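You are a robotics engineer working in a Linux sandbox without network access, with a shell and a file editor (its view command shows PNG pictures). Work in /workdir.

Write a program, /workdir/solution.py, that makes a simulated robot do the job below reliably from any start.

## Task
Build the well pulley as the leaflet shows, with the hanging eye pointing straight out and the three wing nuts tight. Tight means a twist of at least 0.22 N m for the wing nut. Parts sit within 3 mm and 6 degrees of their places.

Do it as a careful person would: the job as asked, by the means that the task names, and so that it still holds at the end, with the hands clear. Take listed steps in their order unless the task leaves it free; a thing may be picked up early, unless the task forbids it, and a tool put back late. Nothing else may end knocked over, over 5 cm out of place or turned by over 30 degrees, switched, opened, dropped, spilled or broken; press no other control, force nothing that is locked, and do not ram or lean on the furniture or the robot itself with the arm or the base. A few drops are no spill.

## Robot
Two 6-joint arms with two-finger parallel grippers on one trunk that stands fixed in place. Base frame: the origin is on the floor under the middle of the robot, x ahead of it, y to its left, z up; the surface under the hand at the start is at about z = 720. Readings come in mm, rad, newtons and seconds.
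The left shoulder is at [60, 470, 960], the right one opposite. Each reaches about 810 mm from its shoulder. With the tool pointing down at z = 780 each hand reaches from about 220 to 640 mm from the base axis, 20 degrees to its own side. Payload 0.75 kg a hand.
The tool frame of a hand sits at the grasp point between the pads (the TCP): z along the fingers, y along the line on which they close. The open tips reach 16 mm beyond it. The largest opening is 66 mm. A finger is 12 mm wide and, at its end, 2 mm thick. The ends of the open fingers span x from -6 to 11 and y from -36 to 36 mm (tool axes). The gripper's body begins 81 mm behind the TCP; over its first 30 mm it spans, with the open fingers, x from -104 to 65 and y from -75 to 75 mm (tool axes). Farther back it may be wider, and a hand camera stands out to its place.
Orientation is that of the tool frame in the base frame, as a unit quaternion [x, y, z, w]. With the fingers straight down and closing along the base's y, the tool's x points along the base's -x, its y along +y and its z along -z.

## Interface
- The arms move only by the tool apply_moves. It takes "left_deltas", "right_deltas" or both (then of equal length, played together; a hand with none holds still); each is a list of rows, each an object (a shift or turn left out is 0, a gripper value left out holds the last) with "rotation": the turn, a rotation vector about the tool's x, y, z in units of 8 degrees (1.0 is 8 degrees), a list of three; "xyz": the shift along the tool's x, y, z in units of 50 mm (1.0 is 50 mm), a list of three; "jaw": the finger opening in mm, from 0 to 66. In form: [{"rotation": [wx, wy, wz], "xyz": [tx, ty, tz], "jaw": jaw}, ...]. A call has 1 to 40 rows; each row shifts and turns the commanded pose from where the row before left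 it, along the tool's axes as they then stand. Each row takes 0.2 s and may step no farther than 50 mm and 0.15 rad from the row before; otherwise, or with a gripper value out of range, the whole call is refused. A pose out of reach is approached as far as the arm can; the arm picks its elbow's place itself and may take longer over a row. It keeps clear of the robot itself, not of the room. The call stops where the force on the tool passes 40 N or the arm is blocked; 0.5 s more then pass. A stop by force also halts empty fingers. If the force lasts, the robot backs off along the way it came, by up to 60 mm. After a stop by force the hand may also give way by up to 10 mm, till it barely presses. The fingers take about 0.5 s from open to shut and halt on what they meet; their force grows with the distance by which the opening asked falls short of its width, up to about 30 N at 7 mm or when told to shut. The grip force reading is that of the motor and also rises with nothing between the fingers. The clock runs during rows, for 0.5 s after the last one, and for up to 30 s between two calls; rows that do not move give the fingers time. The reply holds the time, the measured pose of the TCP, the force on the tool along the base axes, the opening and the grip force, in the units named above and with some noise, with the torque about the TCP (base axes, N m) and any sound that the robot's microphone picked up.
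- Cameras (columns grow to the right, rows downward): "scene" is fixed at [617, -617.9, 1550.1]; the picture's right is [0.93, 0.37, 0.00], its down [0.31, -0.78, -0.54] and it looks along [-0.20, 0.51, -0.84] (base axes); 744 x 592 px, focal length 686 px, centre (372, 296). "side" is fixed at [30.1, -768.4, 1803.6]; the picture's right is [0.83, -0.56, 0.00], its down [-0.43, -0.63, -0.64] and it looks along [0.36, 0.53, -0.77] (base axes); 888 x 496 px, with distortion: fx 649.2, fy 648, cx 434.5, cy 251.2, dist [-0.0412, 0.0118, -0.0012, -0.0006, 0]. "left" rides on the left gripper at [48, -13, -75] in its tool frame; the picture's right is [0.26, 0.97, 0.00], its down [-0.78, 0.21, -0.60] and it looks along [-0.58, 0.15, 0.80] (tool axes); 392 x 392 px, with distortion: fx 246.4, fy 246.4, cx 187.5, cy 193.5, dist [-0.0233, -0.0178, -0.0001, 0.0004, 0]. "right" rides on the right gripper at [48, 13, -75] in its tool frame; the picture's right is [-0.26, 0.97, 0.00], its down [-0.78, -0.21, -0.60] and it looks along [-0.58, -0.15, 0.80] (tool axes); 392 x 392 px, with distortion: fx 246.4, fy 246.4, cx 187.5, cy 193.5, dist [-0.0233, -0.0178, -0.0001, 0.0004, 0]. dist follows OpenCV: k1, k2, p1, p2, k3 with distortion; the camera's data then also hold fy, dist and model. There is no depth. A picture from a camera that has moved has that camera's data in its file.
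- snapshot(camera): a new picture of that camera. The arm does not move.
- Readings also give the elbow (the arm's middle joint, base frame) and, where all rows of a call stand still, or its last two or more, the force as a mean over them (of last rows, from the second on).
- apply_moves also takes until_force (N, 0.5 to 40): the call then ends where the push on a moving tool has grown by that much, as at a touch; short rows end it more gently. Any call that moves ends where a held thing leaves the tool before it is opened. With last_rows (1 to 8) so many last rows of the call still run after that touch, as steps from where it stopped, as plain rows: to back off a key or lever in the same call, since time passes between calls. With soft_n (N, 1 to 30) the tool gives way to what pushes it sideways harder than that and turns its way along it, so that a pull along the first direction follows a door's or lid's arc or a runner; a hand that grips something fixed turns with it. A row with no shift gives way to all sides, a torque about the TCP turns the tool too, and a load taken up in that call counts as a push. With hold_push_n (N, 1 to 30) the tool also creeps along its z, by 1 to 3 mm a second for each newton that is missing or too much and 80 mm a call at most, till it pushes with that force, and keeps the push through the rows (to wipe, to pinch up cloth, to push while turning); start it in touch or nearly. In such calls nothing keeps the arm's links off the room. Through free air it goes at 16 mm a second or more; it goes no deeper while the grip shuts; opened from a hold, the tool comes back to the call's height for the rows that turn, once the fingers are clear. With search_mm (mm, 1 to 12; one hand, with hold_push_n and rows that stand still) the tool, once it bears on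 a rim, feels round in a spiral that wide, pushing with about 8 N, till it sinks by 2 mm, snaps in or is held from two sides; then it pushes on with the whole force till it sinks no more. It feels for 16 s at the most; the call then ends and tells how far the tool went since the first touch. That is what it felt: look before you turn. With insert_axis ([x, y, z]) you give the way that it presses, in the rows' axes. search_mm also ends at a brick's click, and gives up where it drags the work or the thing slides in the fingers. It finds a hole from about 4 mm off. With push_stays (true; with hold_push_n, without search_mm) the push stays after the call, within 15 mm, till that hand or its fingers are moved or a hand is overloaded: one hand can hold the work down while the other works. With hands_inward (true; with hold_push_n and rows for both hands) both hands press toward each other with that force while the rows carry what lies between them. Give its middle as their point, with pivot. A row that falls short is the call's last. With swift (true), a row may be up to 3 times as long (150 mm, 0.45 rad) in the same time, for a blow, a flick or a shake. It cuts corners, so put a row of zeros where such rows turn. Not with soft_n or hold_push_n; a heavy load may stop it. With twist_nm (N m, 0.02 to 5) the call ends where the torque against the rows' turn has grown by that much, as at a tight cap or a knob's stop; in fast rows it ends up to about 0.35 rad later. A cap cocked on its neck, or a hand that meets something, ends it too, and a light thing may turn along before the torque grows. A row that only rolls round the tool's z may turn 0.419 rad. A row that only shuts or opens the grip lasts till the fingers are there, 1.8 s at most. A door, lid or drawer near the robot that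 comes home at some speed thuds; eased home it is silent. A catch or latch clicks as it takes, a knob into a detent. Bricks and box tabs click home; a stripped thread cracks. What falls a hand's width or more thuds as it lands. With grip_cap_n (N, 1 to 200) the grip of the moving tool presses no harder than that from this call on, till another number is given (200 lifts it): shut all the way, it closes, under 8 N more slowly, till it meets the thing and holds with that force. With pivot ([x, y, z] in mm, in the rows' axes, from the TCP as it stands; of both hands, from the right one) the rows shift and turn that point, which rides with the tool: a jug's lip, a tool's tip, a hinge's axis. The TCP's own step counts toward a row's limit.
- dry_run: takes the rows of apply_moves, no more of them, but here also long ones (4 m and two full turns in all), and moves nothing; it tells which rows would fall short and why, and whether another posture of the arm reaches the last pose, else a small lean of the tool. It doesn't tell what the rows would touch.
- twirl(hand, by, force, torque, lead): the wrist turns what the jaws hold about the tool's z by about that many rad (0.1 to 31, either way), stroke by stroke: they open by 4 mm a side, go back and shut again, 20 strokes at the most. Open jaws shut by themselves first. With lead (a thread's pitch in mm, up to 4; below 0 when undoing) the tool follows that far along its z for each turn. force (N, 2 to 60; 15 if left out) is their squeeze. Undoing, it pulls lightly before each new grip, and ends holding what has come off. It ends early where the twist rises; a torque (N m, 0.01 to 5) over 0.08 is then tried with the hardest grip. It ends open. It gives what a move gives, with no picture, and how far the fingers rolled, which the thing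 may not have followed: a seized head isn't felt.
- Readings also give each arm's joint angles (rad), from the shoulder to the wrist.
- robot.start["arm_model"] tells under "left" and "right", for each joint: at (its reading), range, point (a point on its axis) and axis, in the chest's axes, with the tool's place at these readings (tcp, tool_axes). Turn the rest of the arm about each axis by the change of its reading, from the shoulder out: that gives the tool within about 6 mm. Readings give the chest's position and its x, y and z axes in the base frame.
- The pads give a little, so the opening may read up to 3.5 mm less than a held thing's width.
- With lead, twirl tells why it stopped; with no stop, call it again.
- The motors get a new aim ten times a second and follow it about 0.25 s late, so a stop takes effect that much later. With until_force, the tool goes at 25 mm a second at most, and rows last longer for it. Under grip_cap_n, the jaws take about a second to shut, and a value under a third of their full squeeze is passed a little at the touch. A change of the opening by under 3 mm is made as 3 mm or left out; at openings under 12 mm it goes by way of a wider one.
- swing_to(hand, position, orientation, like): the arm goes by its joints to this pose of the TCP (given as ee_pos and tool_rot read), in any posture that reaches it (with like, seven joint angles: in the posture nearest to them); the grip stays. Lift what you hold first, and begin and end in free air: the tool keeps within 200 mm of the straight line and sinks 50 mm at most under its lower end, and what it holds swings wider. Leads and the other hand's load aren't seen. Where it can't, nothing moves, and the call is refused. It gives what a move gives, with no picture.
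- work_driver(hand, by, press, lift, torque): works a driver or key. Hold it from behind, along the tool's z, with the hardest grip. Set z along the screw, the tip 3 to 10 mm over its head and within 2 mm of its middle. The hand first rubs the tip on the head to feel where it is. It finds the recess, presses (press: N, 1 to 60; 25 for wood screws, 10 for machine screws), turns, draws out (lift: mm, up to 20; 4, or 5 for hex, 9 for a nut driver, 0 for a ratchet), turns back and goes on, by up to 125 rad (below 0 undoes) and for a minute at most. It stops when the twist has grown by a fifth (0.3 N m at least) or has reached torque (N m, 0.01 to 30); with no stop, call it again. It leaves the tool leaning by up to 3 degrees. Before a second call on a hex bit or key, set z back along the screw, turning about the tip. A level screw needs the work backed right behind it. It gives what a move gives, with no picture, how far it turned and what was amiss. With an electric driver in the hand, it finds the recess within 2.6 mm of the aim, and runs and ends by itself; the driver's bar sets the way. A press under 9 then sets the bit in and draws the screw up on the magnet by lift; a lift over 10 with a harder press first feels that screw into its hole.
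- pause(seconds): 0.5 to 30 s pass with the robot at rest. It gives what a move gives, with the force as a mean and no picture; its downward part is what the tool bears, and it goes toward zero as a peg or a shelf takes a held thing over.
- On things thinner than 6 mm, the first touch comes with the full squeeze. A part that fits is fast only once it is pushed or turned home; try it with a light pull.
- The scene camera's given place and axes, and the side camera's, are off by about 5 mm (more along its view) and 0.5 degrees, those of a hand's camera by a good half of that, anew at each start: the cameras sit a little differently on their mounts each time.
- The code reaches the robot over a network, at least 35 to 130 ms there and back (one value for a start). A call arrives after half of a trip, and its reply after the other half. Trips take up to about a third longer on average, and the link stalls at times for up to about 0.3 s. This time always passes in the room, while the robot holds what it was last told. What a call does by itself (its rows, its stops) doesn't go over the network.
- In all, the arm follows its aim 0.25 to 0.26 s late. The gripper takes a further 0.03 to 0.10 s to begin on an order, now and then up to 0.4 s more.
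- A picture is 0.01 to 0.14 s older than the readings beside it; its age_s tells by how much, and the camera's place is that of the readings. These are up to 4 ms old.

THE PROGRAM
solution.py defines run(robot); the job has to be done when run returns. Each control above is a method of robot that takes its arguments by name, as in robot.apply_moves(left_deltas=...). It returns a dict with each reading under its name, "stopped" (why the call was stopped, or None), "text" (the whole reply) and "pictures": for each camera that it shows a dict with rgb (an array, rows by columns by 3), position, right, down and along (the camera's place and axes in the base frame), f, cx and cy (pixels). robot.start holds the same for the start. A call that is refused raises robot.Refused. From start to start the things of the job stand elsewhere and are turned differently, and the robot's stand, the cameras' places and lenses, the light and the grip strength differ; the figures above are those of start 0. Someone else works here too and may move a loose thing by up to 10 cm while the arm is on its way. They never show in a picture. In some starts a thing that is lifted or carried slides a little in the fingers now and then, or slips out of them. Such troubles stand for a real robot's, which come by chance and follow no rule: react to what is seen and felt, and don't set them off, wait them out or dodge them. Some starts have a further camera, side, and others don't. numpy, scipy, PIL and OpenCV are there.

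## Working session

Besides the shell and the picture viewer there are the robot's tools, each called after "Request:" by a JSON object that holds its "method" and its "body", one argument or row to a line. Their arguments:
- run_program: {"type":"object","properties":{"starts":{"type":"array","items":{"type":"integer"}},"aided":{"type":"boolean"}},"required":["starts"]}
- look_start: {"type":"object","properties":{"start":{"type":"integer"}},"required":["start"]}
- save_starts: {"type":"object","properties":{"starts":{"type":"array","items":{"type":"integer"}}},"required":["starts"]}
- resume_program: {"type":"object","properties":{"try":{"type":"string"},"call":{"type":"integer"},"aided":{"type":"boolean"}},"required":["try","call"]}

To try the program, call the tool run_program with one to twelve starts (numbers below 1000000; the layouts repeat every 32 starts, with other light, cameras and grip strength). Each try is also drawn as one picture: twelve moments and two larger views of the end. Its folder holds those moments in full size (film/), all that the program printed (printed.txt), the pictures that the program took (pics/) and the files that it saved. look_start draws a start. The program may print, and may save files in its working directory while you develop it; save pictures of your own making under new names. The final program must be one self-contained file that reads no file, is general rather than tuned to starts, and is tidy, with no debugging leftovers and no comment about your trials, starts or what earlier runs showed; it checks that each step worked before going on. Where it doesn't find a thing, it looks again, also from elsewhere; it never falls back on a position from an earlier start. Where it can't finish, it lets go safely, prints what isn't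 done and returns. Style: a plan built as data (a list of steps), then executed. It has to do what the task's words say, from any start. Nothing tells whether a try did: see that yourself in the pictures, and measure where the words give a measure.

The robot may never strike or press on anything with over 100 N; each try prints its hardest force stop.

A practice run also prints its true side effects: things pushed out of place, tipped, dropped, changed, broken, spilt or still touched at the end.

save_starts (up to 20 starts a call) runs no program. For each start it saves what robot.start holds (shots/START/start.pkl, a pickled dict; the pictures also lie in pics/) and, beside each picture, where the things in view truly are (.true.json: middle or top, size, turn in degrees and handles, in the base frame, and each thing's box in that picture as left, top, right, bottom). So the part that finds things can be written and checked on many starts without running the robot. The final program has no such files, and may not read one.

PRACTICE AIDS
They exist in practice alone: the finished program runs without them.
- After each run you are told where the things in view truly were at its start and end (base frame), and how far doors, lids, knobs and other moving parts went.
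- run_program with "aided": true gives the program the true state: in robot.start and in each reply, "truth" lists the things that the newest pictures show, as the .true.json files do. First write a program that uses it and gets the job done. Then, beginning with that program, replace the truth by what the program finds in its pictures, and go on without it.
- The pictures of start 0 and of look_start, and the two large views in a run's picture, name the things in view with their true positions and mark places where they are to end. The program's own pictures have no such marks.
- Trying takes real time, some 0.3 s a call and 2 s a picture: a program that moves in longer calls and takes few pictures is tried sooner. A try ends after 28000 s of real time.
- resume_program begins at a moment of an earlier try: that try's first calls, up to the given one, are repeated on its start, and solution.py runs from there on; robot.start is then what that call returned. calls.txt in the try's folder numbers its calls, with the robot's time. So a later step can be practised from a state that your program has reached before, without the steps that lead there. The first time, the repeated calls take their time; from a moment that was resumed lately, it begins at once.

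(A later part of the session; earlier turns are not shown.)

```bash
cd /workdir; wc -l src/*.py; cat src/p1_geometry.py src/p2_arm.py
```

```text
   302 src/p1_geometry.py
   127 src/p2_arm.py
   451 src/p3_vision.py
   205 src/p4_motion.py
   325 src/p5_planning.py
   269 src/p6_finding.py
   271 src/p7_scout.py
   193 src/p8_handling.py
   317 src/p9a_building.py
   108 src/p9b_screwing.py
    63 src/p9c_plan.py
  2631 total
"""Builds the well pulley with two arms.

The hand cameras fit the outlines of known shapes. One Kalman filter holds the places of all things and the
errors of both arms, so that every picture also calibrates the arm that took it. Lengths are in mm, angles in rad.
"""
import os

os.environ.setdefault("OPENBLAS_NUM_THREADS", "1")

from contextlib import suppress
from dataclasses import dataclass
from functools import cached_property

import cv2
import numpy as np
from scipy.spatial import ConvexHull, cKDTree

cv2.setNumThreads(1)

# ---------------------------------------------------------------------------------------------------- geometry

DEG = np.pi / 180
X, Y, Z = np.eye(3)
TABLE = 720.0
norm = np.linalg.norm


def vec(*values):
    return np.array(values, float)


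def unit(v):
    return v / np.maximum(norm(v, axis=-1, keepdims=True), 1e-12)


def cross(a, b):
    return a[..., [1, 2, 0]] * b[..., [2, 0, 1]] - a[..., [2, 0, 1]] * b[..., [1, 2, 0]]


def skew(v):
    return np.array([[0, -v[2], v[1]], [v[2], 0, -v[0]], [-v[1], v[0], 0]])


def rot(v):
    """The rotation matrix of a rotation vector."""
    return cv2.Rodrigues(np.array(v, float))[0]


def rotvec(R):
    """The rotation vector of a rotation matrix."""
    w = vec(R[2, 1] - R[1, 2], R[0, 2] - R[2, 0], R[1, 0] - R[0, 1]) / 2
    sine, cosine = norm(w), (np.trace(R) - 1) / 2
    if sine < 1e-4:
        return w if cosine > 0 else cv2.Rodrigues(R)[0].ravel()
    return w * np.arctan2(sine, cosine) / sine


def wrap(angle, period=2 * np.pi):
    return (angle + period / 2) % period - period / 2


def heading(v):
    return np.arctan2(v[1], v[0])


def level(angle):
    return vec(np.cos(angle), np.sin(angle), 0)


def between(a, b):
    return np.arctan2(norm(cross(a, b)), a @ b)


def swing(a, b):
    """The shortest rotation that takes direction a to direction b."""
    axis = cross(a, b)
    if norm(axis) < 1e-9:
        axis = cross(a, X if abs(a[0]) < 0.9 else Y)
    return rot(unit(axis) * between(a, b))


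def quaternion_matrix(quat):
    x, y, z, w = unit(vec(*quat))
    return np.eye(3) + 2 * w * skew((x, y, z)) + 2 * skew((x, y, z)) @ skew((x, y, z))


@dataclass(frozen=True)
class Pose:
    """A frame, or a stack of frames."""
    p: np.ndarray
    R: np.ndarray

    def __matmul__(self, other):
        return Pose(self.p + (self.R @ other.p[..., None])[..., 0], self.R @ other.R)

    def __getitem__(self, index):
        return Pose(self.p[index], self.R[index])

    def inv(self):
        return Pose(-self.R.T @ self.p, self.R.T)

    def out(self, points):
        """Points of this frame in the outer frame."""
        return points @ self.R.T + self.p

    def into(self, points):
        return (points - self.p) @ self.R

    def shifted(self, by):
        return Pose(self.p + by, self.R)

    def turned(self, R, about=None):
        about = self.p if about is None else about
        return Pose(about + R @ (self.p - about), R @ self.R)

    def nudged(self, twist):
        return Pose(self.p + twist[:3], rot(twist[3:]) @ self.R)

    def toward(self, other, share):
        return Pose(self.p + (other.p - self.p) * share, rot(rotvec(other.R @ self.R.T) * share) @ self.R)

    @property
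    def axis(self):
        return self.R[..., 2]

    @property
    def yaw(self):
        return heading(self.R[:, 0])

    @property
    def tilt(self):
        return between(self.axis, Z)


def flat(p, yaw=0.0):
    return Pose(vec(*p), rot(Z * yaw))


def stack(poses):
    return Pose(np.array([pose.p for pose in poses]), np.array([pose.R for pose in poses]))


def box(size, centre):
    return vec(*centre) + np.array([(i, j, k) for i in (-1, 1) for j in (-1, 1) for k in (-1, 1)]) * vec(*size) / 2


def lathe(profile, at=(0, 0), sides=24):
    """The corners of a solid of revolution with this (radius, height) profile."""
    a = np.arange(sides) * 2 * np.pi / sides
    grow = 2 / (1 + np.cos(np.pi / sides))
    return np.vstack([np.c_[at[0] + grow * r * np.cos(a), at[1] + grow * r * np.sin(a), np.full(sides, z)]
                      for r, z in profile])


def rod(a, b, radius, sides=8):
    a, b = vec(*a), vec(*b)
    return Pose(a, swing(Z, unit(b - a))).out(lathe([(radius, 0), (radius, norm(b - a))], sides=sides))


def circle(centre, radius, step=1.5):
    """Points and tangents along a level circle."""
    a = np.linspace(0, 2 * np.pi, max(14, int(2 * np.pi * radius / step)), endpoint=False)
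    return (vec(*centre) + radius * np.c_[np.cos(a), np.sin(a), 0 * a], np.c_[-np.sin(a), np.cos(a), 0 * a])


def line(a, b, step=1.5):
    a, b = vec(*a), vec(*b)
    n = max(1, int(norm(b - a) / step))
    return a + np.outer((np.arange(n) + 0.5) / n, b - a), np.tile(unit(b - a), (n, 1))


class Shape:
    """A rigid shape: convex solids, round holes (centre, radius, facing) and round wires (curve, radius).

    `fillers` are further solids that hide and collide but have no outline of their own; `hollows` are solids
    that have an outline but hide nothing.
    """

    def __init__(self, solids, holes=(), wires=(), fillers=(), hollows=(), step=1.5, creases=True):
        self.corners = np.vstack([*solids, *fillers, *hollows])
        self.centre = (self.corners.max(0) + self.corners.min(0)) / 2
        self.radius = norm(self.corners - self.centre, axis=1).max()
        self.solids = [*solids, *fillers]
        planes = [np.unique(ConvexHull(solid).equations.round(4), axis=0) for solid in self.solids]
        self.planes, self.planes_by_solid = np.vstack(planes), planes
        self.first_plane = np.cumsum([0] + [len(p) for p in planes[:-1]])
        rows = [row for solid in (*solids, *hollows) for row in self._edges(solid, step)]
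        for centre, radius, facing in holes:
            points, tangents = circle(centre, radius, min(step, 1.5))
            rows += [(p, t, Z * facing, Z * 0, 2 * np.pi * radius / len(points)) for p, t in zip(points, tangents)]
        self.points, self.tangents, self.face_a, self.face_b, self.lengths = map(np.array, zip(*rows))
        self.rim = ~self.face_b.any(1)
        self.crease = ((self.face_a * self.face_b).sum(1) < 0.6) & creases
        self.wires = wires
        cloud = np.vstack([self.corners, *([row[0] for row in self._edges(solid, 2 * step)] for solid in self.solids)])
        self.cloud = cloud[np.unique(np.rint(cloud / min(2 * step, 5)), axis=0, return_index=True)[1]]

    @staticmethod
    def _edges(solid, step):
        hull = ConvexHull(solid)
        for i, triangle in enumerate(hull.simplices):
            for k, j in enumerate(hull.neighbors[i]):
                a, b = hull.equations[i, :3], hull.equations[j, :3]
                if j > i and a @ b < 0.99999:
                    ends = solid[np.delete(triangle, k)]
                    points, tangents = line(*ends, step)
                    yield from ((p, t, a, b, norm(ends[1] - ends[0]) / len(points)) for p, t in zip(points, tangents))

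    def distance(self, points):
        """About how far points lie outside the shape; below zero inside."""
        heights = points @ self.planes[:, :3].T + self.planes[:, 3]
        return np.maximum.reduceat(heights, self.first_plane, axis=1).min(1)

    def hides(self, points, eye, grow=-0.15):
        """Which points the shape hides from an eye."""
        hidden = np.zeros(len(points), bool)
        way = eye - points
        along = np.clip(((self.centre - points) * way).sum(1) / (way * way).sum(1), 0, 1)
        near = norm(points + way * along[:, None] - self.centre, axis=1) < self.radius + max(grow, 0)
        if near.any():
            heights = points[near] @ self.planes[:, :3].T + self.planes[:, 3] - grow
            slopes = way[near] @ self.planes[:, :3].T
            meets = -heights / np.where(slopes == 0, 1e-9, slopes)
            enters = np.maximum.reduceat(np.where(slopes < 0, meets, 0), self.first_plane, axis=1)
            leaves = np.minimum.reduceat(np.where(slopes >= 0, meets, 1), self.first_plane, axis=1)
            hidden[near] = (np.maximum(enters, 0) < np.minimum(leaves, 1)).any(1)
        return hidden

    def outline(self, eye):
        """The edges that an eye sees: points, tangents, outward directions (zero on creases) and lengths."""
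        sight = eye - self.points
        a, b = (sight * self.face_a).sum(1) > 0, (sight * self.face_b).sum(1) > 0
        i = np.flatnonzero(np.where(self.rim, a, (a != b) | (a & self.crease)))
        outward = (self.face_a[i] + self.face_b[i]) * ((a != b) & ~self.rim)[i, None]
        parts = [(self.points[i], self.tangents[i], outward, self.lengths[i])]
        for (points, tangents), radius in self.wires:
            side = unit(cross(tangents, eye - points))
            lengths = np.full(len(points), norm(points[1] - points[0]))
            parts += [(points + s * radius * side, tangents, s * side, lengths) for s in (-1, 1)]
        parts = [np.concatenate(column) for column in zip(*parts)]
        seen = ~self.hides(parts[0], eye, -0.4 if self.wires else -0.15)
        return [column[seen] for column in parts]


# ------------------------------------------------------------------------------------------------------- the kit

PITCH = 75.0          # from stud to stud
STUD_TOP = 55.0       # heights over the foot of the studded strap
PLATE = 4.0
EYE_REACH = 43.3      # from the axis of the eye's tube to the middle of its ring
WING = [(6.0, 2.0), (11.0, 2.0), (19.7, 10.9), (19.9, 17.2), (17.5, 19.9), (12.3, 19.9), (6.3, 9.0)]


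def tube(radius, length, bore):
    return Shape([lathe([(radius, 0), (radius, length)])], [((0, 0, length), bore, 1), ((0, 0, 0), bore, -1)])


def ring_of_rods(centre, radius, thickness, count):
    corners = [vec(*centre) + radius * level(a) for a in np.linspace(0, 2 * np.pi, count + 1)]
    return [rod(a, b, thickness, 6) for a, b in zip(corners, corners[1:])]


def wheel_shape():
    ends = np.linspace(0, 2 * np.pi, 17)
    rim = [np.array([r * level(a) + Z * z for r in (45.9, 56) for a in pair for z in (4, 22)])
           for pair in zip(ends, ends[1:])]
    spokes = [(level(a) * 16 + Z * 13, level(a) * 44 + Z * 13) for a in (np.arange(4) + 0.5) * np.pi / 2]
    holes = [((0, 0, 13 + facing * half), r, facing) for facing in (1, -1) for r, half in ((8.2, 13), (45, 9.1))]
    return Shape([lathe([(15, 0), (15, 26)])], holes, [(line(a, b, 3), 3.3) for a, b in spokes],
                 rim + [rod(a, b, 3.1, 6) for a, b in spokes], [lathe([(56, 4), (56, 22.2)], sides=48)], step=3)


def peg(x, y, radius, top):
    return lathe([(radius, 9), (radius, top)], (x, y), 10)


SHAPES = {
    "mat": Shape([box((270, 160, 5), (0, 0, 2.5))], step=6, creases=False),
    "parts board": Shape([box((180, 210, 9), (0, 0, 4.5))], step=5, fillers=[
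        *(peg(x, -72, 3, 15) for x in (-58, 0, 58)), peg(-58, -5, 3.2, 25), peg(-58, 65, 3.2, 25), peg(0, 65, 3.2, 25),
        *(solid for x in (0, 58) for solid in (box((9, 36, 8), (x, -5, 13)), peg(x, -5, 3.2, 20.5)))]),
    "wheel board": Shape([box((220, 210, 9), (0, 0, 4.5))], step=5, fillers=[
        peg(45, 0, 5, 19), *(box((56, 8, 8), (-70, y, 13)) for y in (-50, 50))]),
    "leaflet": Shape([np.array([(x, y, z) for x in (-211, 211) for y, z in ((0, 0), (155, 268), (197, 0))])], step=8),
    "stand": Shape([box((200, 1300, 120), (95, 0, 60))], step=10),
    "clutter": Shape([np.array([(x, y, z) for x in (-300, 300) for y, z in ((0, 0), (60, 150), (300, 150), (300, 0))])],
                     step=10),
    "studded strap": Shape([box((180, 44, PLATE), (0, 0, PLATE / 2))] + [
        lathe([(4, PLATE), (4, STUD_TOP - 1.3), (3.1, STUD_TOP)], (x, 0), 16) for x in (-PITCH, 0, PITCH)], step=2),
    "drilled strap": Shape([box((180, 44, PLATE), (0, 0, PLATE / 2))], [
        ((x, 0, z), 5, facing) for x in (-PITCH, 0, PITCH) for z, facing in ((PLATE, 1), (0, -1))], step=2),
    "washer": tube(14, 4, 4.6),
    "bush": tube(7.9, 27, 4.6),
    "sleeve": tube(8, 35, 4.8),
    "wheel": wheel_shape(),
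    "eye": Shape([lathe([(10.4, 0), (10.4, 35)])], [((0, 0, 35), 4.8, 1), ((0, 0, 0), 4.8, -1)],
                 [(circle((EYE_REACH, 0, 17.5), 18, 2.5), 3.8), (line((11, 0, 17.5), (21, 0, 17.5), 2), 4.8)],
                 ring_of_rods((EYE_REACH, 0, 17.5), 18, 3.3, 12) + [rod((9, 0, 17.5), (24, 0, 17.5), 4.5)]),
    "nut": Shape([lathe([(8, 0), (7, 9)])] + [
        np.array([(s * x, y, z) for x, z in WING for y in (-1.6, 1.6)]) for s in (-1, 1)],
        [((0, 0, 9), 4.1, 1), ((0, 0, 0), 4.1, -1)]),
}


# ------------------------------------------------------------------------------------------------------ the arms

DOWN = np.diag([-1.0, 1.0, -1.0])


def hand_axes(yaw, tilt=0.0, lean=0.0):
    """Fingers down with the camera looking along yaw; tilt lifts the tips that way, lean lifts them to the left."""
    return rot(Z * yaw) @ rot(-Y * tilt) @ rot(X * lean) @ DOWN


def finger_solids(side):
    """One finger of the shut gripper in tool axes."""
    blade = [(-1.5, 0, 16), (8, 0, 16), (-1.5, 2, 16), (8, 2, 16), (-17, 0, -52), (22, 0, -52),
             (-17, 22, -52), (22, 22, -52)]
    root = box((42, 34, 38), (3, 17, -62))
    return [np.array(blade, float) * (1, side, 1), root * (1, side, 1)]


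FINGERS = {side: Shape(finger_solids(side)) for side in (-1, 1)}
BODY = Shape([box((56, 150, 32), (0, 0, -96)), box((50, 70, 45), (40, 0, -103)), box((90, 56, 55), (-60, 0, -122)),
              rod((0, 0, -110), (0, 0, -235), 42)], step=8)


class Arm:
    """The geometry of one arm. Joints: waist, shoulder, elbow, forearm roll, wrist pitch, wrist roll."""

    LOW = vec(-2.6, -0.9, 0.26, -2.9, 0.25, -2.98)
    HIGH = vec(2.6, 1.39, 2.7, 2.9, 2.12, 2.98)
    # How far each error of the arm is expected to lie from zero.
    SPREAD = np.r_[vec(1.5, 0.6, 0.7, 3.8, 1.8, 3.0) * DEG,      # joint offsets
                   vec(0.3, 0.3, 0.3) * DEG,                      # sag of shoulder, elbow and wrist
                   5.0, 2.0, 1.0, vec(0.15, 0.15) * DEG,          # place and lean of the base
                   1.0, 1.0,                                      # lengths of the links
                   vec(0.4, 0.4, 0.4), vec(0.1, 0.1, 0.1) * DEG,  # what is left, which changes as the arm moves
                   vec(2, 2, 2), vec(0.3, 0.3, 0.3) * DEG]        # the camera on its mount
    REST, MOUNT = slice(16, 22), slice(22, 28)

    def __init__(self, start, name):
        model = start["arm_model"][name]
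        points = np.array(model["point"])
        self.name = name
        self.shoulder = vec(*start["chest position"]) + points[1] @ np.array(start["chest axes"])
        self.upper, self.fore = norm(points[3] - points[1]), norm(points[5] - points[3])
        self.palm = norm(model["tcp"] - points[5])
        self.mount = self.read(start).inv() @ camera_pose(start["pictures"][name])
        self.errors = np.zeros(len(self.SPREAD))

    def read(self, reply):
        return Pose(vec(*reply[f"{self.name}_ee_pos"]), quaternion_matrix(reply[f"{self.name}_tool_rot"]))

    def chain(self, q):
        """The tool's pose, and a point on and the direction of each joint's axis."""
        waist = rot(Z * q[0])
        upper, fore = waist @ rot(Y * q[1]), waist @ rot(Y * (q[1] + q[2]))
        pitched = fore @ rot(Z * q[3]) @ rot(Y * q[4])
        elbow = self.shoulder + self.upper * upper[:, 2]
        wrist = elbow + self.fore * fore[:, 2]
        tool = Pose(wrist + self.palm * pitched[:, 2], pitched @ rot(Z * q[5]))
        return (tool, np.array([self.shoulder, self.shoulder, elbow, wrist, wrist, wrist]),
                np.array([Z, waist[:, 1], waist[:, 1], fore[:, 2], pitched[:, 1], pitched[:, 2]]))

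    def forward(self, q):
        return self.chain(q)[0]

    def inverse(self, tool):
        """The joints that the readings would show at this pose; out of reach, the elbow comes out straight."""
        x, y, z = np.moveaxis(tool.p - self.palm * tool.axis - self.shoulder, -1, 0)
        cosine = (x * x + y * y + z * z - self.upper ** 2 - self.fore ** 2) / (2 * self.upper * self.fore)
        waist, elbow = np.arctan2(y, x), np.arccos(np.clip(cosine, -1, 1))
        shoulder = (np.arctan2(np.hypot(x, y), z)
                    - np.arctan2(self.fore * np.sin(elbow), self.upper + self.fore * np.cos(elbow)))
        side = np.stack([-np.sin(waist), np.cos(waist), 0 * x], -1)
        fore = np.sin(shoulder + elbow)[..., None] * cross(side, Z) + np.cos(shoulder + elbow)[..., None] * Z
        W = np.stack([cross(side, fore), side, fore], -2) @ tool.R
        return np.stack([waist, shoulder, elbow, np.arctan2(W[..., 1, 2], W[..., 0, 2]),
                         np.arccos(np.clip(W[..., 2, 2], -1, 1)), np.arctan2(W[..., 2, 1], -W[..., 2, 0])], -1)

    @staticmethod
    def load(q):
        """Gravity's torque on shoulder, elbow and wrist, as shares of the greatest."""
        wrist = np.sin(q[1] + q[2]) * np.cos(q[4]) + np.cos(q[1] + q[2]) * np.sin(q[4]) * np.cos(q[3])
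        elbow = 0.8 * np.sin(q[1] + q[2]) + 0.2 * wrist
        return vec(0.6 * np.sin(q[1]) + 0.4 * elbow, elbow, wrist)

    def offsets(self, q):
        offsets = self.errors[:6].copy()
        offsets[[1, 2, 4]] += self.errors[6:9] * self.load(q)
        return offsets

    def true(self, q, twists=False):
        """Where the tool truly is at these readings; with twists, also how that changes with each error."""
        tool, points, axes = self.chain(q + self.offsets(q))
        joints = np.vstack([cross(axes, tool.p - points).T, axes.T])
        small = np.zeros((6, 13))
        small[:3, :3] = np.eye(3)
        small[:, 3:5] = np.vstack([-skew(tool.p - self.shoulder), np.eye(3)])[:, :2]
        small[:3, 5], small[:3, 6] = unit(points[2] - points[1]), axes[3]
        small[:, 7:] = np.eye(6)
        tool = tool.nudged(small @ self.errors[9:22])
        return (tool, np.hstack([joints, joints[:, [1, 2, 4]] * self.load(q), small])) if twists else tool

    def true_mount(self):
        return self.mount.nudged(self.errors[self.MOUNT])

    def solve(self, tool):
        """The readings at which the tool truly has this pose."""
        aim = tool
        for _ in range(3):
            q = self.inverse(aim)
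            q = q - self.offsets(q)
            aim = tool @ self.true(q).inv() @ aim if q[2] > 0.1 else aim
        return q

    def reaches(self, q):
        return bool(np.all(q >= self.LOW) and np.all(q <= self.HIGH))

    def strain(self, tools):
        """How awkward each pose of a stack is for the arm; infinite where it has no room left to correct itself."""
        q = self.inverse(tools) - self.errors[:6]
        spare = np.minimum((q - self.LOW) / vec(0.05, 0.05, 0.13, 0.3, 0.07, 0.12),
                           (self.HIGH - q) / vec(0.05, 0.03, 0.1, 0.3, 0.1, 0.12)).min(-1)
        over = np.maximum(0, np.stack([1.5 * (0.7 - q[..., 2]), 2.5 * (0.55 - q[..., 4]), 2 * (q[..., 4] - 1.8),
                                       0.6 * (np.abs(q[..., 3]) - 1.3), 0.3 * (np.abs(q[..., 5]) - 1.6), 12 * (1 - spare)]))
        tilts = np.arccos(np.clip(-tools.axis[..., 2], -1, 1))
        return np.where(spare > 0.25, (tilts / (45 * DEG)) ** 2 + over.sum(0), np.inf)
```

```bash
cd /workdir; cat src/p9a_building.py src/p9b_screwing.py
```

```text
# ------------------------------------------------------------------------------------------------------ building

@dataclass(frozen=True)
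class Seat:
    """Where a part belongs, in the studded strap's axes: along it, and over its foot."""
    kind: str
    along: float
    height: float

    def pose(self, height=None, yaw=0.0):
        return flat((self.along, 0, self.height if height is None else height), yaw)

    @property
    def reached(self):
        """The height to which the part slips by itself; a nut stops where its thread bears."""
        return STUD_TOP - 4 if self.kind == "nut" else self.height


LOW_WASHER, BUSH, WHEEL, HIGH_WASHER = Seat("washer", 0, 4), Seat("bush", 0, 8), Seat("wheel", 0, 8), Seat("washer", 0, 35)
SLEEVE, EYE, TOP_STRAP = Seat("sleeve", -PITCH, 4), Seat("eye", PITCH, 4), Seat("drilled strap", 0, 39)
NUTS = [Seat("nut", along, 43) for along in (PITCH, 0, -PITCH)]
SLANTS = {"nut": (12, 24, 30), "bush": (8,), "sleeve": (8,)}     # degrees from which a part that can lie rights itself
SEATED = vec(0.4, 0.4, 0.4, 0.01, 0.01, 0.03)     # the doubt about a part on a stud
ASTRAY = vec(2, 2, 2, 0.1, 0.1, 0.1)              # and about one that may have missed it
HOPS = [level(2.4 * i) * radius for i, radius in enumerate((0, 0, 0.7, 0.7, 0.7, 1.3, 1.3, 1.3, 1.3, 2, 2, 2, 2))]


def stands(thing):
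    return (thing.pose.axis[2] if thing.kind == "nut" else abs(thing.pose.axis[2])) > 0.8


class Stacker(Handler):
    """Puts the parts on the studs."""

    def __init__(self, robot):
        super().__init__(robot)
        self.seated = {}

    def stud(self, seat, height=STUD_TOP):
        return self.base.pose.out(seat.pose(height).p)

    def nearer_hand(self, point):
        return min(self.hands.values(), key=lambda hand: norm(point - hand.shoulder))

    # The studded strap

    def building_costs(self, poses):
        """How awkward it is to build with the studded strap at each of some poses; infinite where it has no room."""
        studs = np.array([seat.pose(STUD_TOP).p for seat in NUTS]) @ poses.R.transpose(0, 2, 1) + poses.p[:, None]
        left, right = (least_tilts(hand, studs) / DEG for hand in self.hands.values())
        pulley = np.vstack([self.base.shape.cloud[::5]] + [seat.pose().out(SHAPES[seat.kind].cloud[::5]) for seat in (WHEEL, EYE)])
        points = pulley @ poses.R.transpose(0, 2, 1) + poses.p[:, None]
        free = np.all([(points[..., 2] - self.room(self.base).height(points + level(a) * 8)).min(1) > -1.5
                       for a in np.arange(4) * np.pi / 2], 0)
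        turned = np.abs(np.arctan2(poses.R[:, 0, 0], -poses.R[:, 1, 0])) / DEG
        return np.where(free, np.minimum(left, right).max(1) + 0.3 * right.max(1) + 0.2 * left[:, 1] + 0.1 * turned, np.inf)

    def lay_out(self):
        """Sees that the studded strap lies flat on the mat, where both hands reach its studs."""
        places = [flat((x, y, 5), turn * DEG) for x in range(-48, 49, 8) for y in range(-58, 11, 17) for turn in range(-18, 19, 6)]
        places = stack([place for place in places if np.all(np.abs(place.out(np.outer((-PITCH, PITCH), X))[:, :2]) < (125, 60))])
        for _ in range(3):
            self.locate(self.base)
            poses = self.mat.pose @ places
            costs = self.building_costs(poses)
            if self.on_mat(self.base.pose) and self.building_costs(self.base.pose[None])[0] <= costs.min() + 8:
                return
            goals = Goals(poses, (costs - costs.min()) / 4, 1.5)
            plan = self.plan(self.base, goals)
            if plan is None:
                raise Trouble("no grip takes the studded strap to the mat")
            self.take(self.base, plan, 12)
            self.set_down(plan.hand, self.base, goals, 12)
        raise Trouble("the studded strap does not stay where it is laid")

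    # Bringing a part to its stud

    def seat_goals(self, seat):
        spins = {"eye": SPINS[:1], "drilled strap": SPINS[::12]}.get(seat.kind, SPINS)
        fall = {"washer": 8, "bush": 32, "sleeve": 34, "nut": 0}.get(seat.kind, 3)
        poses = self.base.pose @ seat.pose(seat.reached) @ spins
        return Goals(poses, np.zeros(len(spins.p)), fall)

    def rearrange(self, thing, seat, lying):
        """Moves a part to a free place from which it is easier to fit, upright if one grip can do that well.

        False if no grip moves it.
        """
        hands, spots = self.hands.values(), self.spots_for(thing)
        reach = np.min([least_tilts(hand, spots) ** 2 + least_tilts(hand, self.stud(seat)) ** 2 for hand in hands], 0)
        # A part that is let go at a slant rights itself.
        slants = {0: 0} | {sign * tilt: tilt / 20 for tilt in SLANTS.get(thing.kind, ()) for sign in (1, -1)}
        upright = goals_at(spots, thing.kind, slants)
        upright.costs += np.repeat(2 * reach, len(slants) * len(SPINS.p))
        goals, plan = upright, self.plan(thing, upright, 16.0)
        if lying and (plan is None or plan.cost > 5):
            turned = goals_at(spots, thing.kind, {117: 2.0, 88: 2.5} if thing.kind == "nut" else {90: 2.0})
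            turned.costs += onward_costs(hands, self.room(thing), thing.kind, turned.poses, upright)
            better = self.plan(thing, turned, plan.cost if plan else 22.0)
            goals, plan = (turned, better) if better else (goals, plan)
        if plan:
            self.take(thing, plan)
            self.set_down(plan.hand, thing, goals)
        return plan is not None

    def choose(self, seat):
        """The loose part to fit next. One that is missing or close to the pulley may be in the way, and comes first."""
        def rank(thing):
            in_the_way = thing.pose is None or self.base.shape.distance(self.base.pose.into(thing.pose.p[None]))[0] < 45
            return thing.tries + (-2.5 if in_the_way else thing.pose.tilt / 4)

        thing = min((thing for thing in self.all(seat.kind) if thing.holder is None), key=rank)
        thing.tries += 1
        return thing

    def fetch(self, thing, seat):
        """Takes a loose part so that it can go on to its stud; returns the hand."""
        for moves in range(4):
            lying = thing.kind in SLANTS and not stands(thing)
            plan = self.plan(thing, self.seat_goals(seat), 2.5 + moves if lying else 7 + 5 * moves)
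            if plan or moves == 3 or not self.rearrange(thing, seat, lying):
                break
            self.locate(thing)
        plan = plan or self.plan(thing, self.seat_goals(seat), 16.0)
        if plan is None:
            raise Trouble(f"no grip takes the {thing.kind} to its stud")
        self.take(thing, plan)
        return plan.hand

    def put_on(self, hand, thing, seat):
        """Lowers a held part over its stud, and lets it go at its seat or as near to it as the hand can come."""
        leave = plan_leaving(hand, self.room(), self.held_grip(hand, thing), self.seat_goals(seat))
        if leave is None:
            raise Trouble(f"the hand cannot bring the {thing.kind} to its stud as it holds it")

        def tool(height):
            goal = self.seat_goals(seat).poses[leave.index]
            return Pose(self.stud(seat, height), goal.R) @ thing.pose.inv()

        def foot():
            return self.base.pose.into(self.where(thing).p) - X * seat.along

        def watch():
            view = self.check_hold(hand, thing)
            if self.support(self.base) < 0.33 and self.refit([view], self.base, np.outer((2, 5), SHOVE)) < 0.4:
                raise Trouble("the studded strap is not where it was seen")

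        def enter(gate, hops):
            for aside in hops:
                watch()
                self.settle(hand, tool(gate + 2.5).shifted(aside), thing.pose.p, (0.55, 1.2), 7)
                short = self.lower(hand, tool(gate - 6).shifted(aside), thing.pose.p, 2.5, slack)
                watch()
                if foot()[2] < gate - 2.4 and norm(foot()[:2]) < 4:
                    return True
                if short > 3 and seat is not TOP_STRAP and norm(foot()[:2]) < 4:
                    self.tracker.touch(thing, self.base, self.joints(), gate - 0.2)
                self.rise(hand, 3.5 + max(gate + 2.5 - foot()[2], 2))
            return False

        def slide(height):
            """Lowers the part along the stud, which guides it; the hand turns no more."""
            self.lower(hand, hand.tool.shifted(self.stud(seat, height) - self.where(thing).p), thing.pose.p, 3.5, slack)

        slack = (0.25, 1.0, (0.3 if seat is TOP_STRAP else 0.8) * DEG)
        self.travel(hand, tool(STUD_TOP + 22))
        watch()
        self.straight(hand, tool(STUD_TOP + 8), 6)
        if not enter(STUD_TOP, HOPS):
            raise Trouble(f"the {thing.kind} does not go on to its stud")
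        if seat is WHEEL:
            slide(HIGH_WASHER.height + 5)
            enter(HIGH_WASHER.height, HOPS[1:5])
        # A part that has swivelled in the fingers would jam on the stud, but slides down once it is let go.
        if seat.kind != "nut" and (self.where(thing).tilt < 7 * DEG or thing.shape.radius > 30):
            slide(seat.height + leave.rise)
        height = foot()[2]
        self.let_go(hand, thing)
        self.expect_on(thing, seat)
        self.rise(hand, STUD_TOP + 28 - height)

    def expect_on(self, thing, seat):
        self.tracker.put(thing, seat.pose(seat.reached, (self.base.pose.inv() @ self.where(thing)).yaw), SEATED, self.base)
        self.seated[seat] = thing

    # Checking and correcting what is on the studs

    def look_again(self):
        """Makes sure where the studded strap is, with what is on it."""
        if self.base.pose is not None:
            views = self.look_at([self.base.pose.p + Z * 25] * 2, 210, self.base)
            if self.refit(views, self.base, np.outer((2, 6, 12), SHOVE), 0.7) > 0.5:
                return
        if WHEEL in self.seated:
            self.find_by_wheel()
        elif self.mat.pose is not None:
            self.locate(self.base)

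    def find_by_wheel(self):
        """Finds the studded strap under the wheel, and how it is turned about that."""
        last = self.base.pose
        views = self.look_over(last.p, self.base)
        wheel = self.search(views, last.p - 130, last.p + 130, 1.5, self.base).sightings("wheel", 3, [5 + WHEEL.height])[0]
        place = np.r_[wheel.pose.out(SHAPES["wheel"].centre)[:2], last.p[2]]
        scenes = [(view, [(SHAPES["wheel"], wheel.pose)]) for view in views]
        pose = max((flat(place, last.yaw + turn * DEG) for turn in range(-70, 71, 2)),
                   key=lambda each: edge_share(scenes, self.base.shape, each))
        self.tracker.put(self.base, pose, (1, 1, 1, 0.01, 0.01, 0.02), seen_by=views[-1])
        if self.refit(views[-2:], self.base, np.outer((1, 4), SHOVE), 0.7) < 0.5:
            self.base.pose = last
            raise Trouble("the pulley is nowhere to be seen")

    def measure(self, seat, hand=None):
        """Finds how high on its stud a part is and how it is turned, in a picture from a hand or in two new ones.

        False if the pictures do not show it there.
        """
        def evidence(height, yaw):
            return edge_share(scenes, thing.shape, self.base.pose @ seat.pose(height, yaw))

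        thing = self.seated[seat]
        self.tracker.doubt(self.base, 1.5 * SHOVE)
        point = self.where(thing).out(thing.shape.centre)
        views = [self.look(hand, self.others(thing))] if hand else self.look_at([point] * 2, 130 + thing.shape.radius, thing)
        scenes = [(view, self.tracker.hiders(view, thing)) for view in views]
        height = expected = float(np.clip(thing.pose.p[2], seat.height, seat.reached))
        covered = TOP_STRAP in self.seated and seat.height < TOP_STRAP.height
        heights = [seat.height] if covered else [expected, *np.arange(seat.height, STUD_TOP + 1.5)]
        yaw, turns = thing.pose.yaw, {"eye": range(-90, 91, 2), "wheel": range(-45, 45, 4), "nut": range(-90, 90, 5)}.get(seat.kind)
        for _ in range(2 if turns else 1):
            yaw += DEG * max(turns or [0], key=lambda turn: evidence(height, yaw + turn * DEG) * (1 + 0.2 / (1 + (turn / 12) ** 2)))
            height = max(heights, key=lambda each: evidence(each, yaw) * (1.25 if each == expected else 1))
        self.tracker.put(thing, seat.pose(height, yaw), SEATED, self.base)
        self.tracker.update(views, [thing])
        return thing.support > 0.36

    def press_home(self, seat):
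        """Presses a part down its stud with the fingertips."""
        thing, hand = self.seated[seat], self.nearer_hand(self.stud(seat))
        length = thing.shape.corners[:, 2].max()
        top = max(thing.pose.p[2] + length, STUD_TOP) + 12
        tool = upright_tool(hand, self.stud(seat, top), self.base.pose.yaw, vec(3, 0, 16), 0)
        self.travel(hand, tool, 22 if seat is WHEEL else 11)
        self.look(hand)
        for aside in HOPS[1:5]:
            goal = Pose(self.stud(seat, seat.height + length - 1) + aside - tool.R @ vec(3, 0, 16), tool.R)
            if self.lower(hand, goal, Z * 16, 3.0) < 2.5:
                break
        self.rise(hand, top + 15 - seat.height - length)

    def foot_on_stud(self, thing, seat):
        """The height of the foot of a part that has been found on its stud; None if it is elsewhere."""
        half = thing.shape.corners[:, 2].max() / 2
        x, y, z = self.base.pose.into(thing.pose.out(Z * half))
        return z - half if stands(thing) and np.hypot(x - seat.along, y) < 3 and z - half < STUD_TOP - 2 else None

    def bring(self, thing, seat):
        """Takes a part to its stud and lets it go there; returns the hand."""
        hand = self.fetch(thing, seat)
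        try:
            self.put_on(hand, thing, seat)
        except Trouble:
            # A part that has slipped right over its stud is first looked for there.
            if not self.still_holds(hand) and norm((self.where(thing).p - self.stud(seat))[:2]) < 5:
                self.tracker.put(thing, self.base.pose @ seat.pose(seat.reached), ASTRAY)
            raise
        return hand

    def fit(self, seat):
        """Puts a part on its stud, and sees that it has gone down to its seat."""
        hand, highest = None, seat.reached + 2.2
        if seat not in self.seated:
            thing = self.choose(seat)
            self.locate(thing)
            foot = self.foot_on_stud(thing, seat)
            if foot is None:
                hand = self.bring(thing, seat)
            else:
                self.expect_on(thing, seat)
                if foot < highest:
                    return
        thing = self.seated[seat]
        if hand and self.measure(seat, hand) and thing.pose.p[2] < highest:
            return
        for _ in range(3):
            if not self.measure(seat):
                break
            if thing.pose.p[2] < highest:
                return
            self.press_home(seat)
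        del self.seated[seat]
        self.tracker.put(thing, self.where(thing), ASTRAY)
        raise Trouble(f"the {thing.kind} is not seen on its seat")

    def aim_eye(self):
        """Turns the eye straight out, by closing the fingers on its ring where that should be."""
        eye = self.seated[EYE]
        for pinches in range(12):
            if not self.measure(EYE):
                raise Trouble("the eye is not seen on its seat")
            if abs(eye.pose.yaw) < min(1.5 + 1.2 * pinches, 4) * DEG:
                return
            yaw = eye.pose.yaw - np.clip(eye.pose.yaw, -9 * DEG, 9 * DEG)
            hand = self.nearer_hand(self.stud(EYE))

            def tool():
                ring = self.base.pose @ EYE.pose(yaw=yaw)
                return upright_tool(hand, ring.out(vec(EYE_REACH, 0, 17.5)), ring.yaw, PAD, 0)

            self.reach_for(hand, eye, tool, 66, 30)
            self.set_jaw(hand, 41)
            self.set_jaw(hand, 60)
            self.rise(hand, 50)
            eye.pose = EYE.pose(eye.pose.p[2], yaw)
        raise Trouble("the eye does not stay straight")


# ----------------------------------------------------------------------------------------------------- screwing

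THREAD = 1.25 / (2 * np.pi)     # mm for each rad
STROKE_END, LAG = 1.95, 0.78    # the wrist's roll at the end of a stroke, and how far the wings then trail the fingers
SPANNER, CLEAR = 23, 54         # openings at which the fingers drive the wings, and pass round them
TIGHT, ENOUGH = 0.44, 0.35      # N m as read, which is the 0.22 asked for, the wrist's friction and a margin


class Builder(Stacker):
    """Runs the wing nuts down and tightens them."""

    def __init__(self, robot):
        super().__init__(robot)
        self.twists = {}

    def roll(self, hand, to, jaw, pace=0.4, **options):
        """Sets the fingers and rolls the wrist alone. False if the roll is stopped."""
        rows, aim = [{"jaw": float(jaw)}], hand.aim
        for angle in np.linspace(aim[5], to, int(abs(to - aim[5]) / pace) + 2)[1:]:
            rows += hand.rows_for([np.r_[aim[:5], angle]])
        hand.way[5] = np.sign(to - aim[5])
        try:
            self.send(hand, rows[:40], **options)
        except Trouble:
            return False
        return True

    def watch_nut(self, hand, seat, moved=1.0):
        nut = self.seated[seat]
        self.tracker.doubt(nut, (0.05, 0.05, 0.1, 0.001, 0.001, 0.15))
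        if self.refit([self.view(hand)], self.base, np.outer((0.5 * moved, 2 * moved), SHOVE)) < 0.33:
            raise Trouble("the pulley is not where it was seen")

    def run_down(self, hand, seat):
        """Drives a nut round with the fingers beside its wings, half a turn a stroke, till it meets the strap."""
        nut, point = self.seated[seat], Z * 12

        def tool(yaw, roll):
            return upright_tool(hand, self.stud(seat, 58), yaw, point, roll)

        self.reach_for(hand, nut, lambda: tool(self.where(nut).yaw, -1.2), CLEAR, 18)
        for _ in range(22):
            near = nut.pose.p[2] < seat.height + 1.7
            wings = hand.q[5] - wrap(self.where(nut).yaw - hand.tool.yaw, np.pi)
            free = self.roll(hand, STROKE_END, SPANNER, 0.12 if near else 0.4, twist_nm=0.1)
            turned = max(hand.q[5] - LAG - wings, 0)
            nut.pose = nut.pose.turned(rot(-Z * turned)).shifted(-Z * THREAD * turned)
            self.roll(hand, STROKE_END - np.pi - LAG if free else hand.q[5] - LAG, CLEAR)
            self.watch_nut(hand, seat, 1 if free else 6)
            if not free and nut.pose.p[2] < seat.height + 2:
                return self.rise(hand, 25)
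            self.settle(hand, tool(hand.tool.yaw if free else self.where(nut).yaw, hand.q[5] if free else -1.2), point, (1.2, 1.5), 3)
        raise Trouble("the nut does not run down")

    def wrench(self, hand, seat):
        """Grips a nut by its hub, presses the pulley on the mat, and turns against the wings. Returns the twist."""
        nut = self.seated[seat]

        def tool():
            halfway = upright_tool(hand, self.stud(seat, seat.height + 9.3), self.where(nut).yaw - 0.65, PAD, 0)
            return halfway.turned(rot(Z * 0.35), self.stud(seat))

        def strain(goal):
            """Adds a step toward a pose to what the arm strives for already."""
            self.send(hand, hand.rows_for([hand.aim + hand.solve(goal) - hand.solve(hand.tool)]) + [{}] * 2)

        self.reach_for(hand, nut, tool, 27, 16)
        self.set_jaw(hand, 0)
        if not 12 < hand.width < 22:
            raise Trouble(f"the fingers shut to {hand.width} mm on the nut's hub")
        start, twists = hand.tool, [0.0, 0.0]
        for _ in range(7):
            strain(hand.tool.shifted(-Z * 3))
            if hand.force[2] > 17 or hand.tool.p[2] < start.p[2] - 2.5:
                break
        # Where the twist rises no more, the pulley is turning on the mat.
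        while len(twists) < 34 and np.mean(twists[-2:]) < TIGHT and not 0.3 < np.mean(twists[-2:]) < np.mean(twists[-7:-4] or [0]):
            strain(hand.tool.turned(rot(-Z * (0.06 if twists[-1] < 0.3 else 0.04)), self.stud(seat)))
            twists.append(-hand.torque @ hand.tool.axis)
        nut.pose = nut.pose.turned(rot(Z * min(rotvec(hand.tool.R @ start.R.T)[2] + 0.35, 0)))
        self.relax(hand, 0)
        self.set_jaw(hand, 30)
        self.rise(hand, 40)
        self.watch_nut(hand, seat, 6)
        return np.convolve(twists, (0.5, 0.5)).max()

    def tighten(self, seat):
        hand, nut = self.nearer_hand(self.stud(seat)), self.seated[seat]
        self.run_down(hand, seat)
        self.twists[seat] = self.wrench(hand, seat)
        if self.twists[seat] < ENOUGH:
            raise Trouble(f"the nut took only {self.twists[seat]:.2f} N m")
        if not any(self.measure(seat, each) and nut.pose.p[2] < seat.height + 2.2 for each in (hand, None)):
            raise Trouble("the nut is not seen down on the strap")

    def check_pulley(self):
        """Looks at the whole pulley and measures each part against its seat."""
        self.look_at([self.stud(seat, 25) for seat in NUTS], 170)
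        for seat, thing in self.seated.items():
            turned = max(thing.pose.tilt, abs(thing.pose.yaw) * (seat is EYE))
            if norm(thing.pose.p - seat.pose().p) > 3 or turned > 6 * DEG:
                raise Trouble(f"the {seat.kind} is {norm(thing.pose.p - seat.pose().p):.1f} mm and {turned / DEG:.0f} degrees off")

    def withdraw(self):
        for hand in self.hands.values():
            self.park(hand)
```

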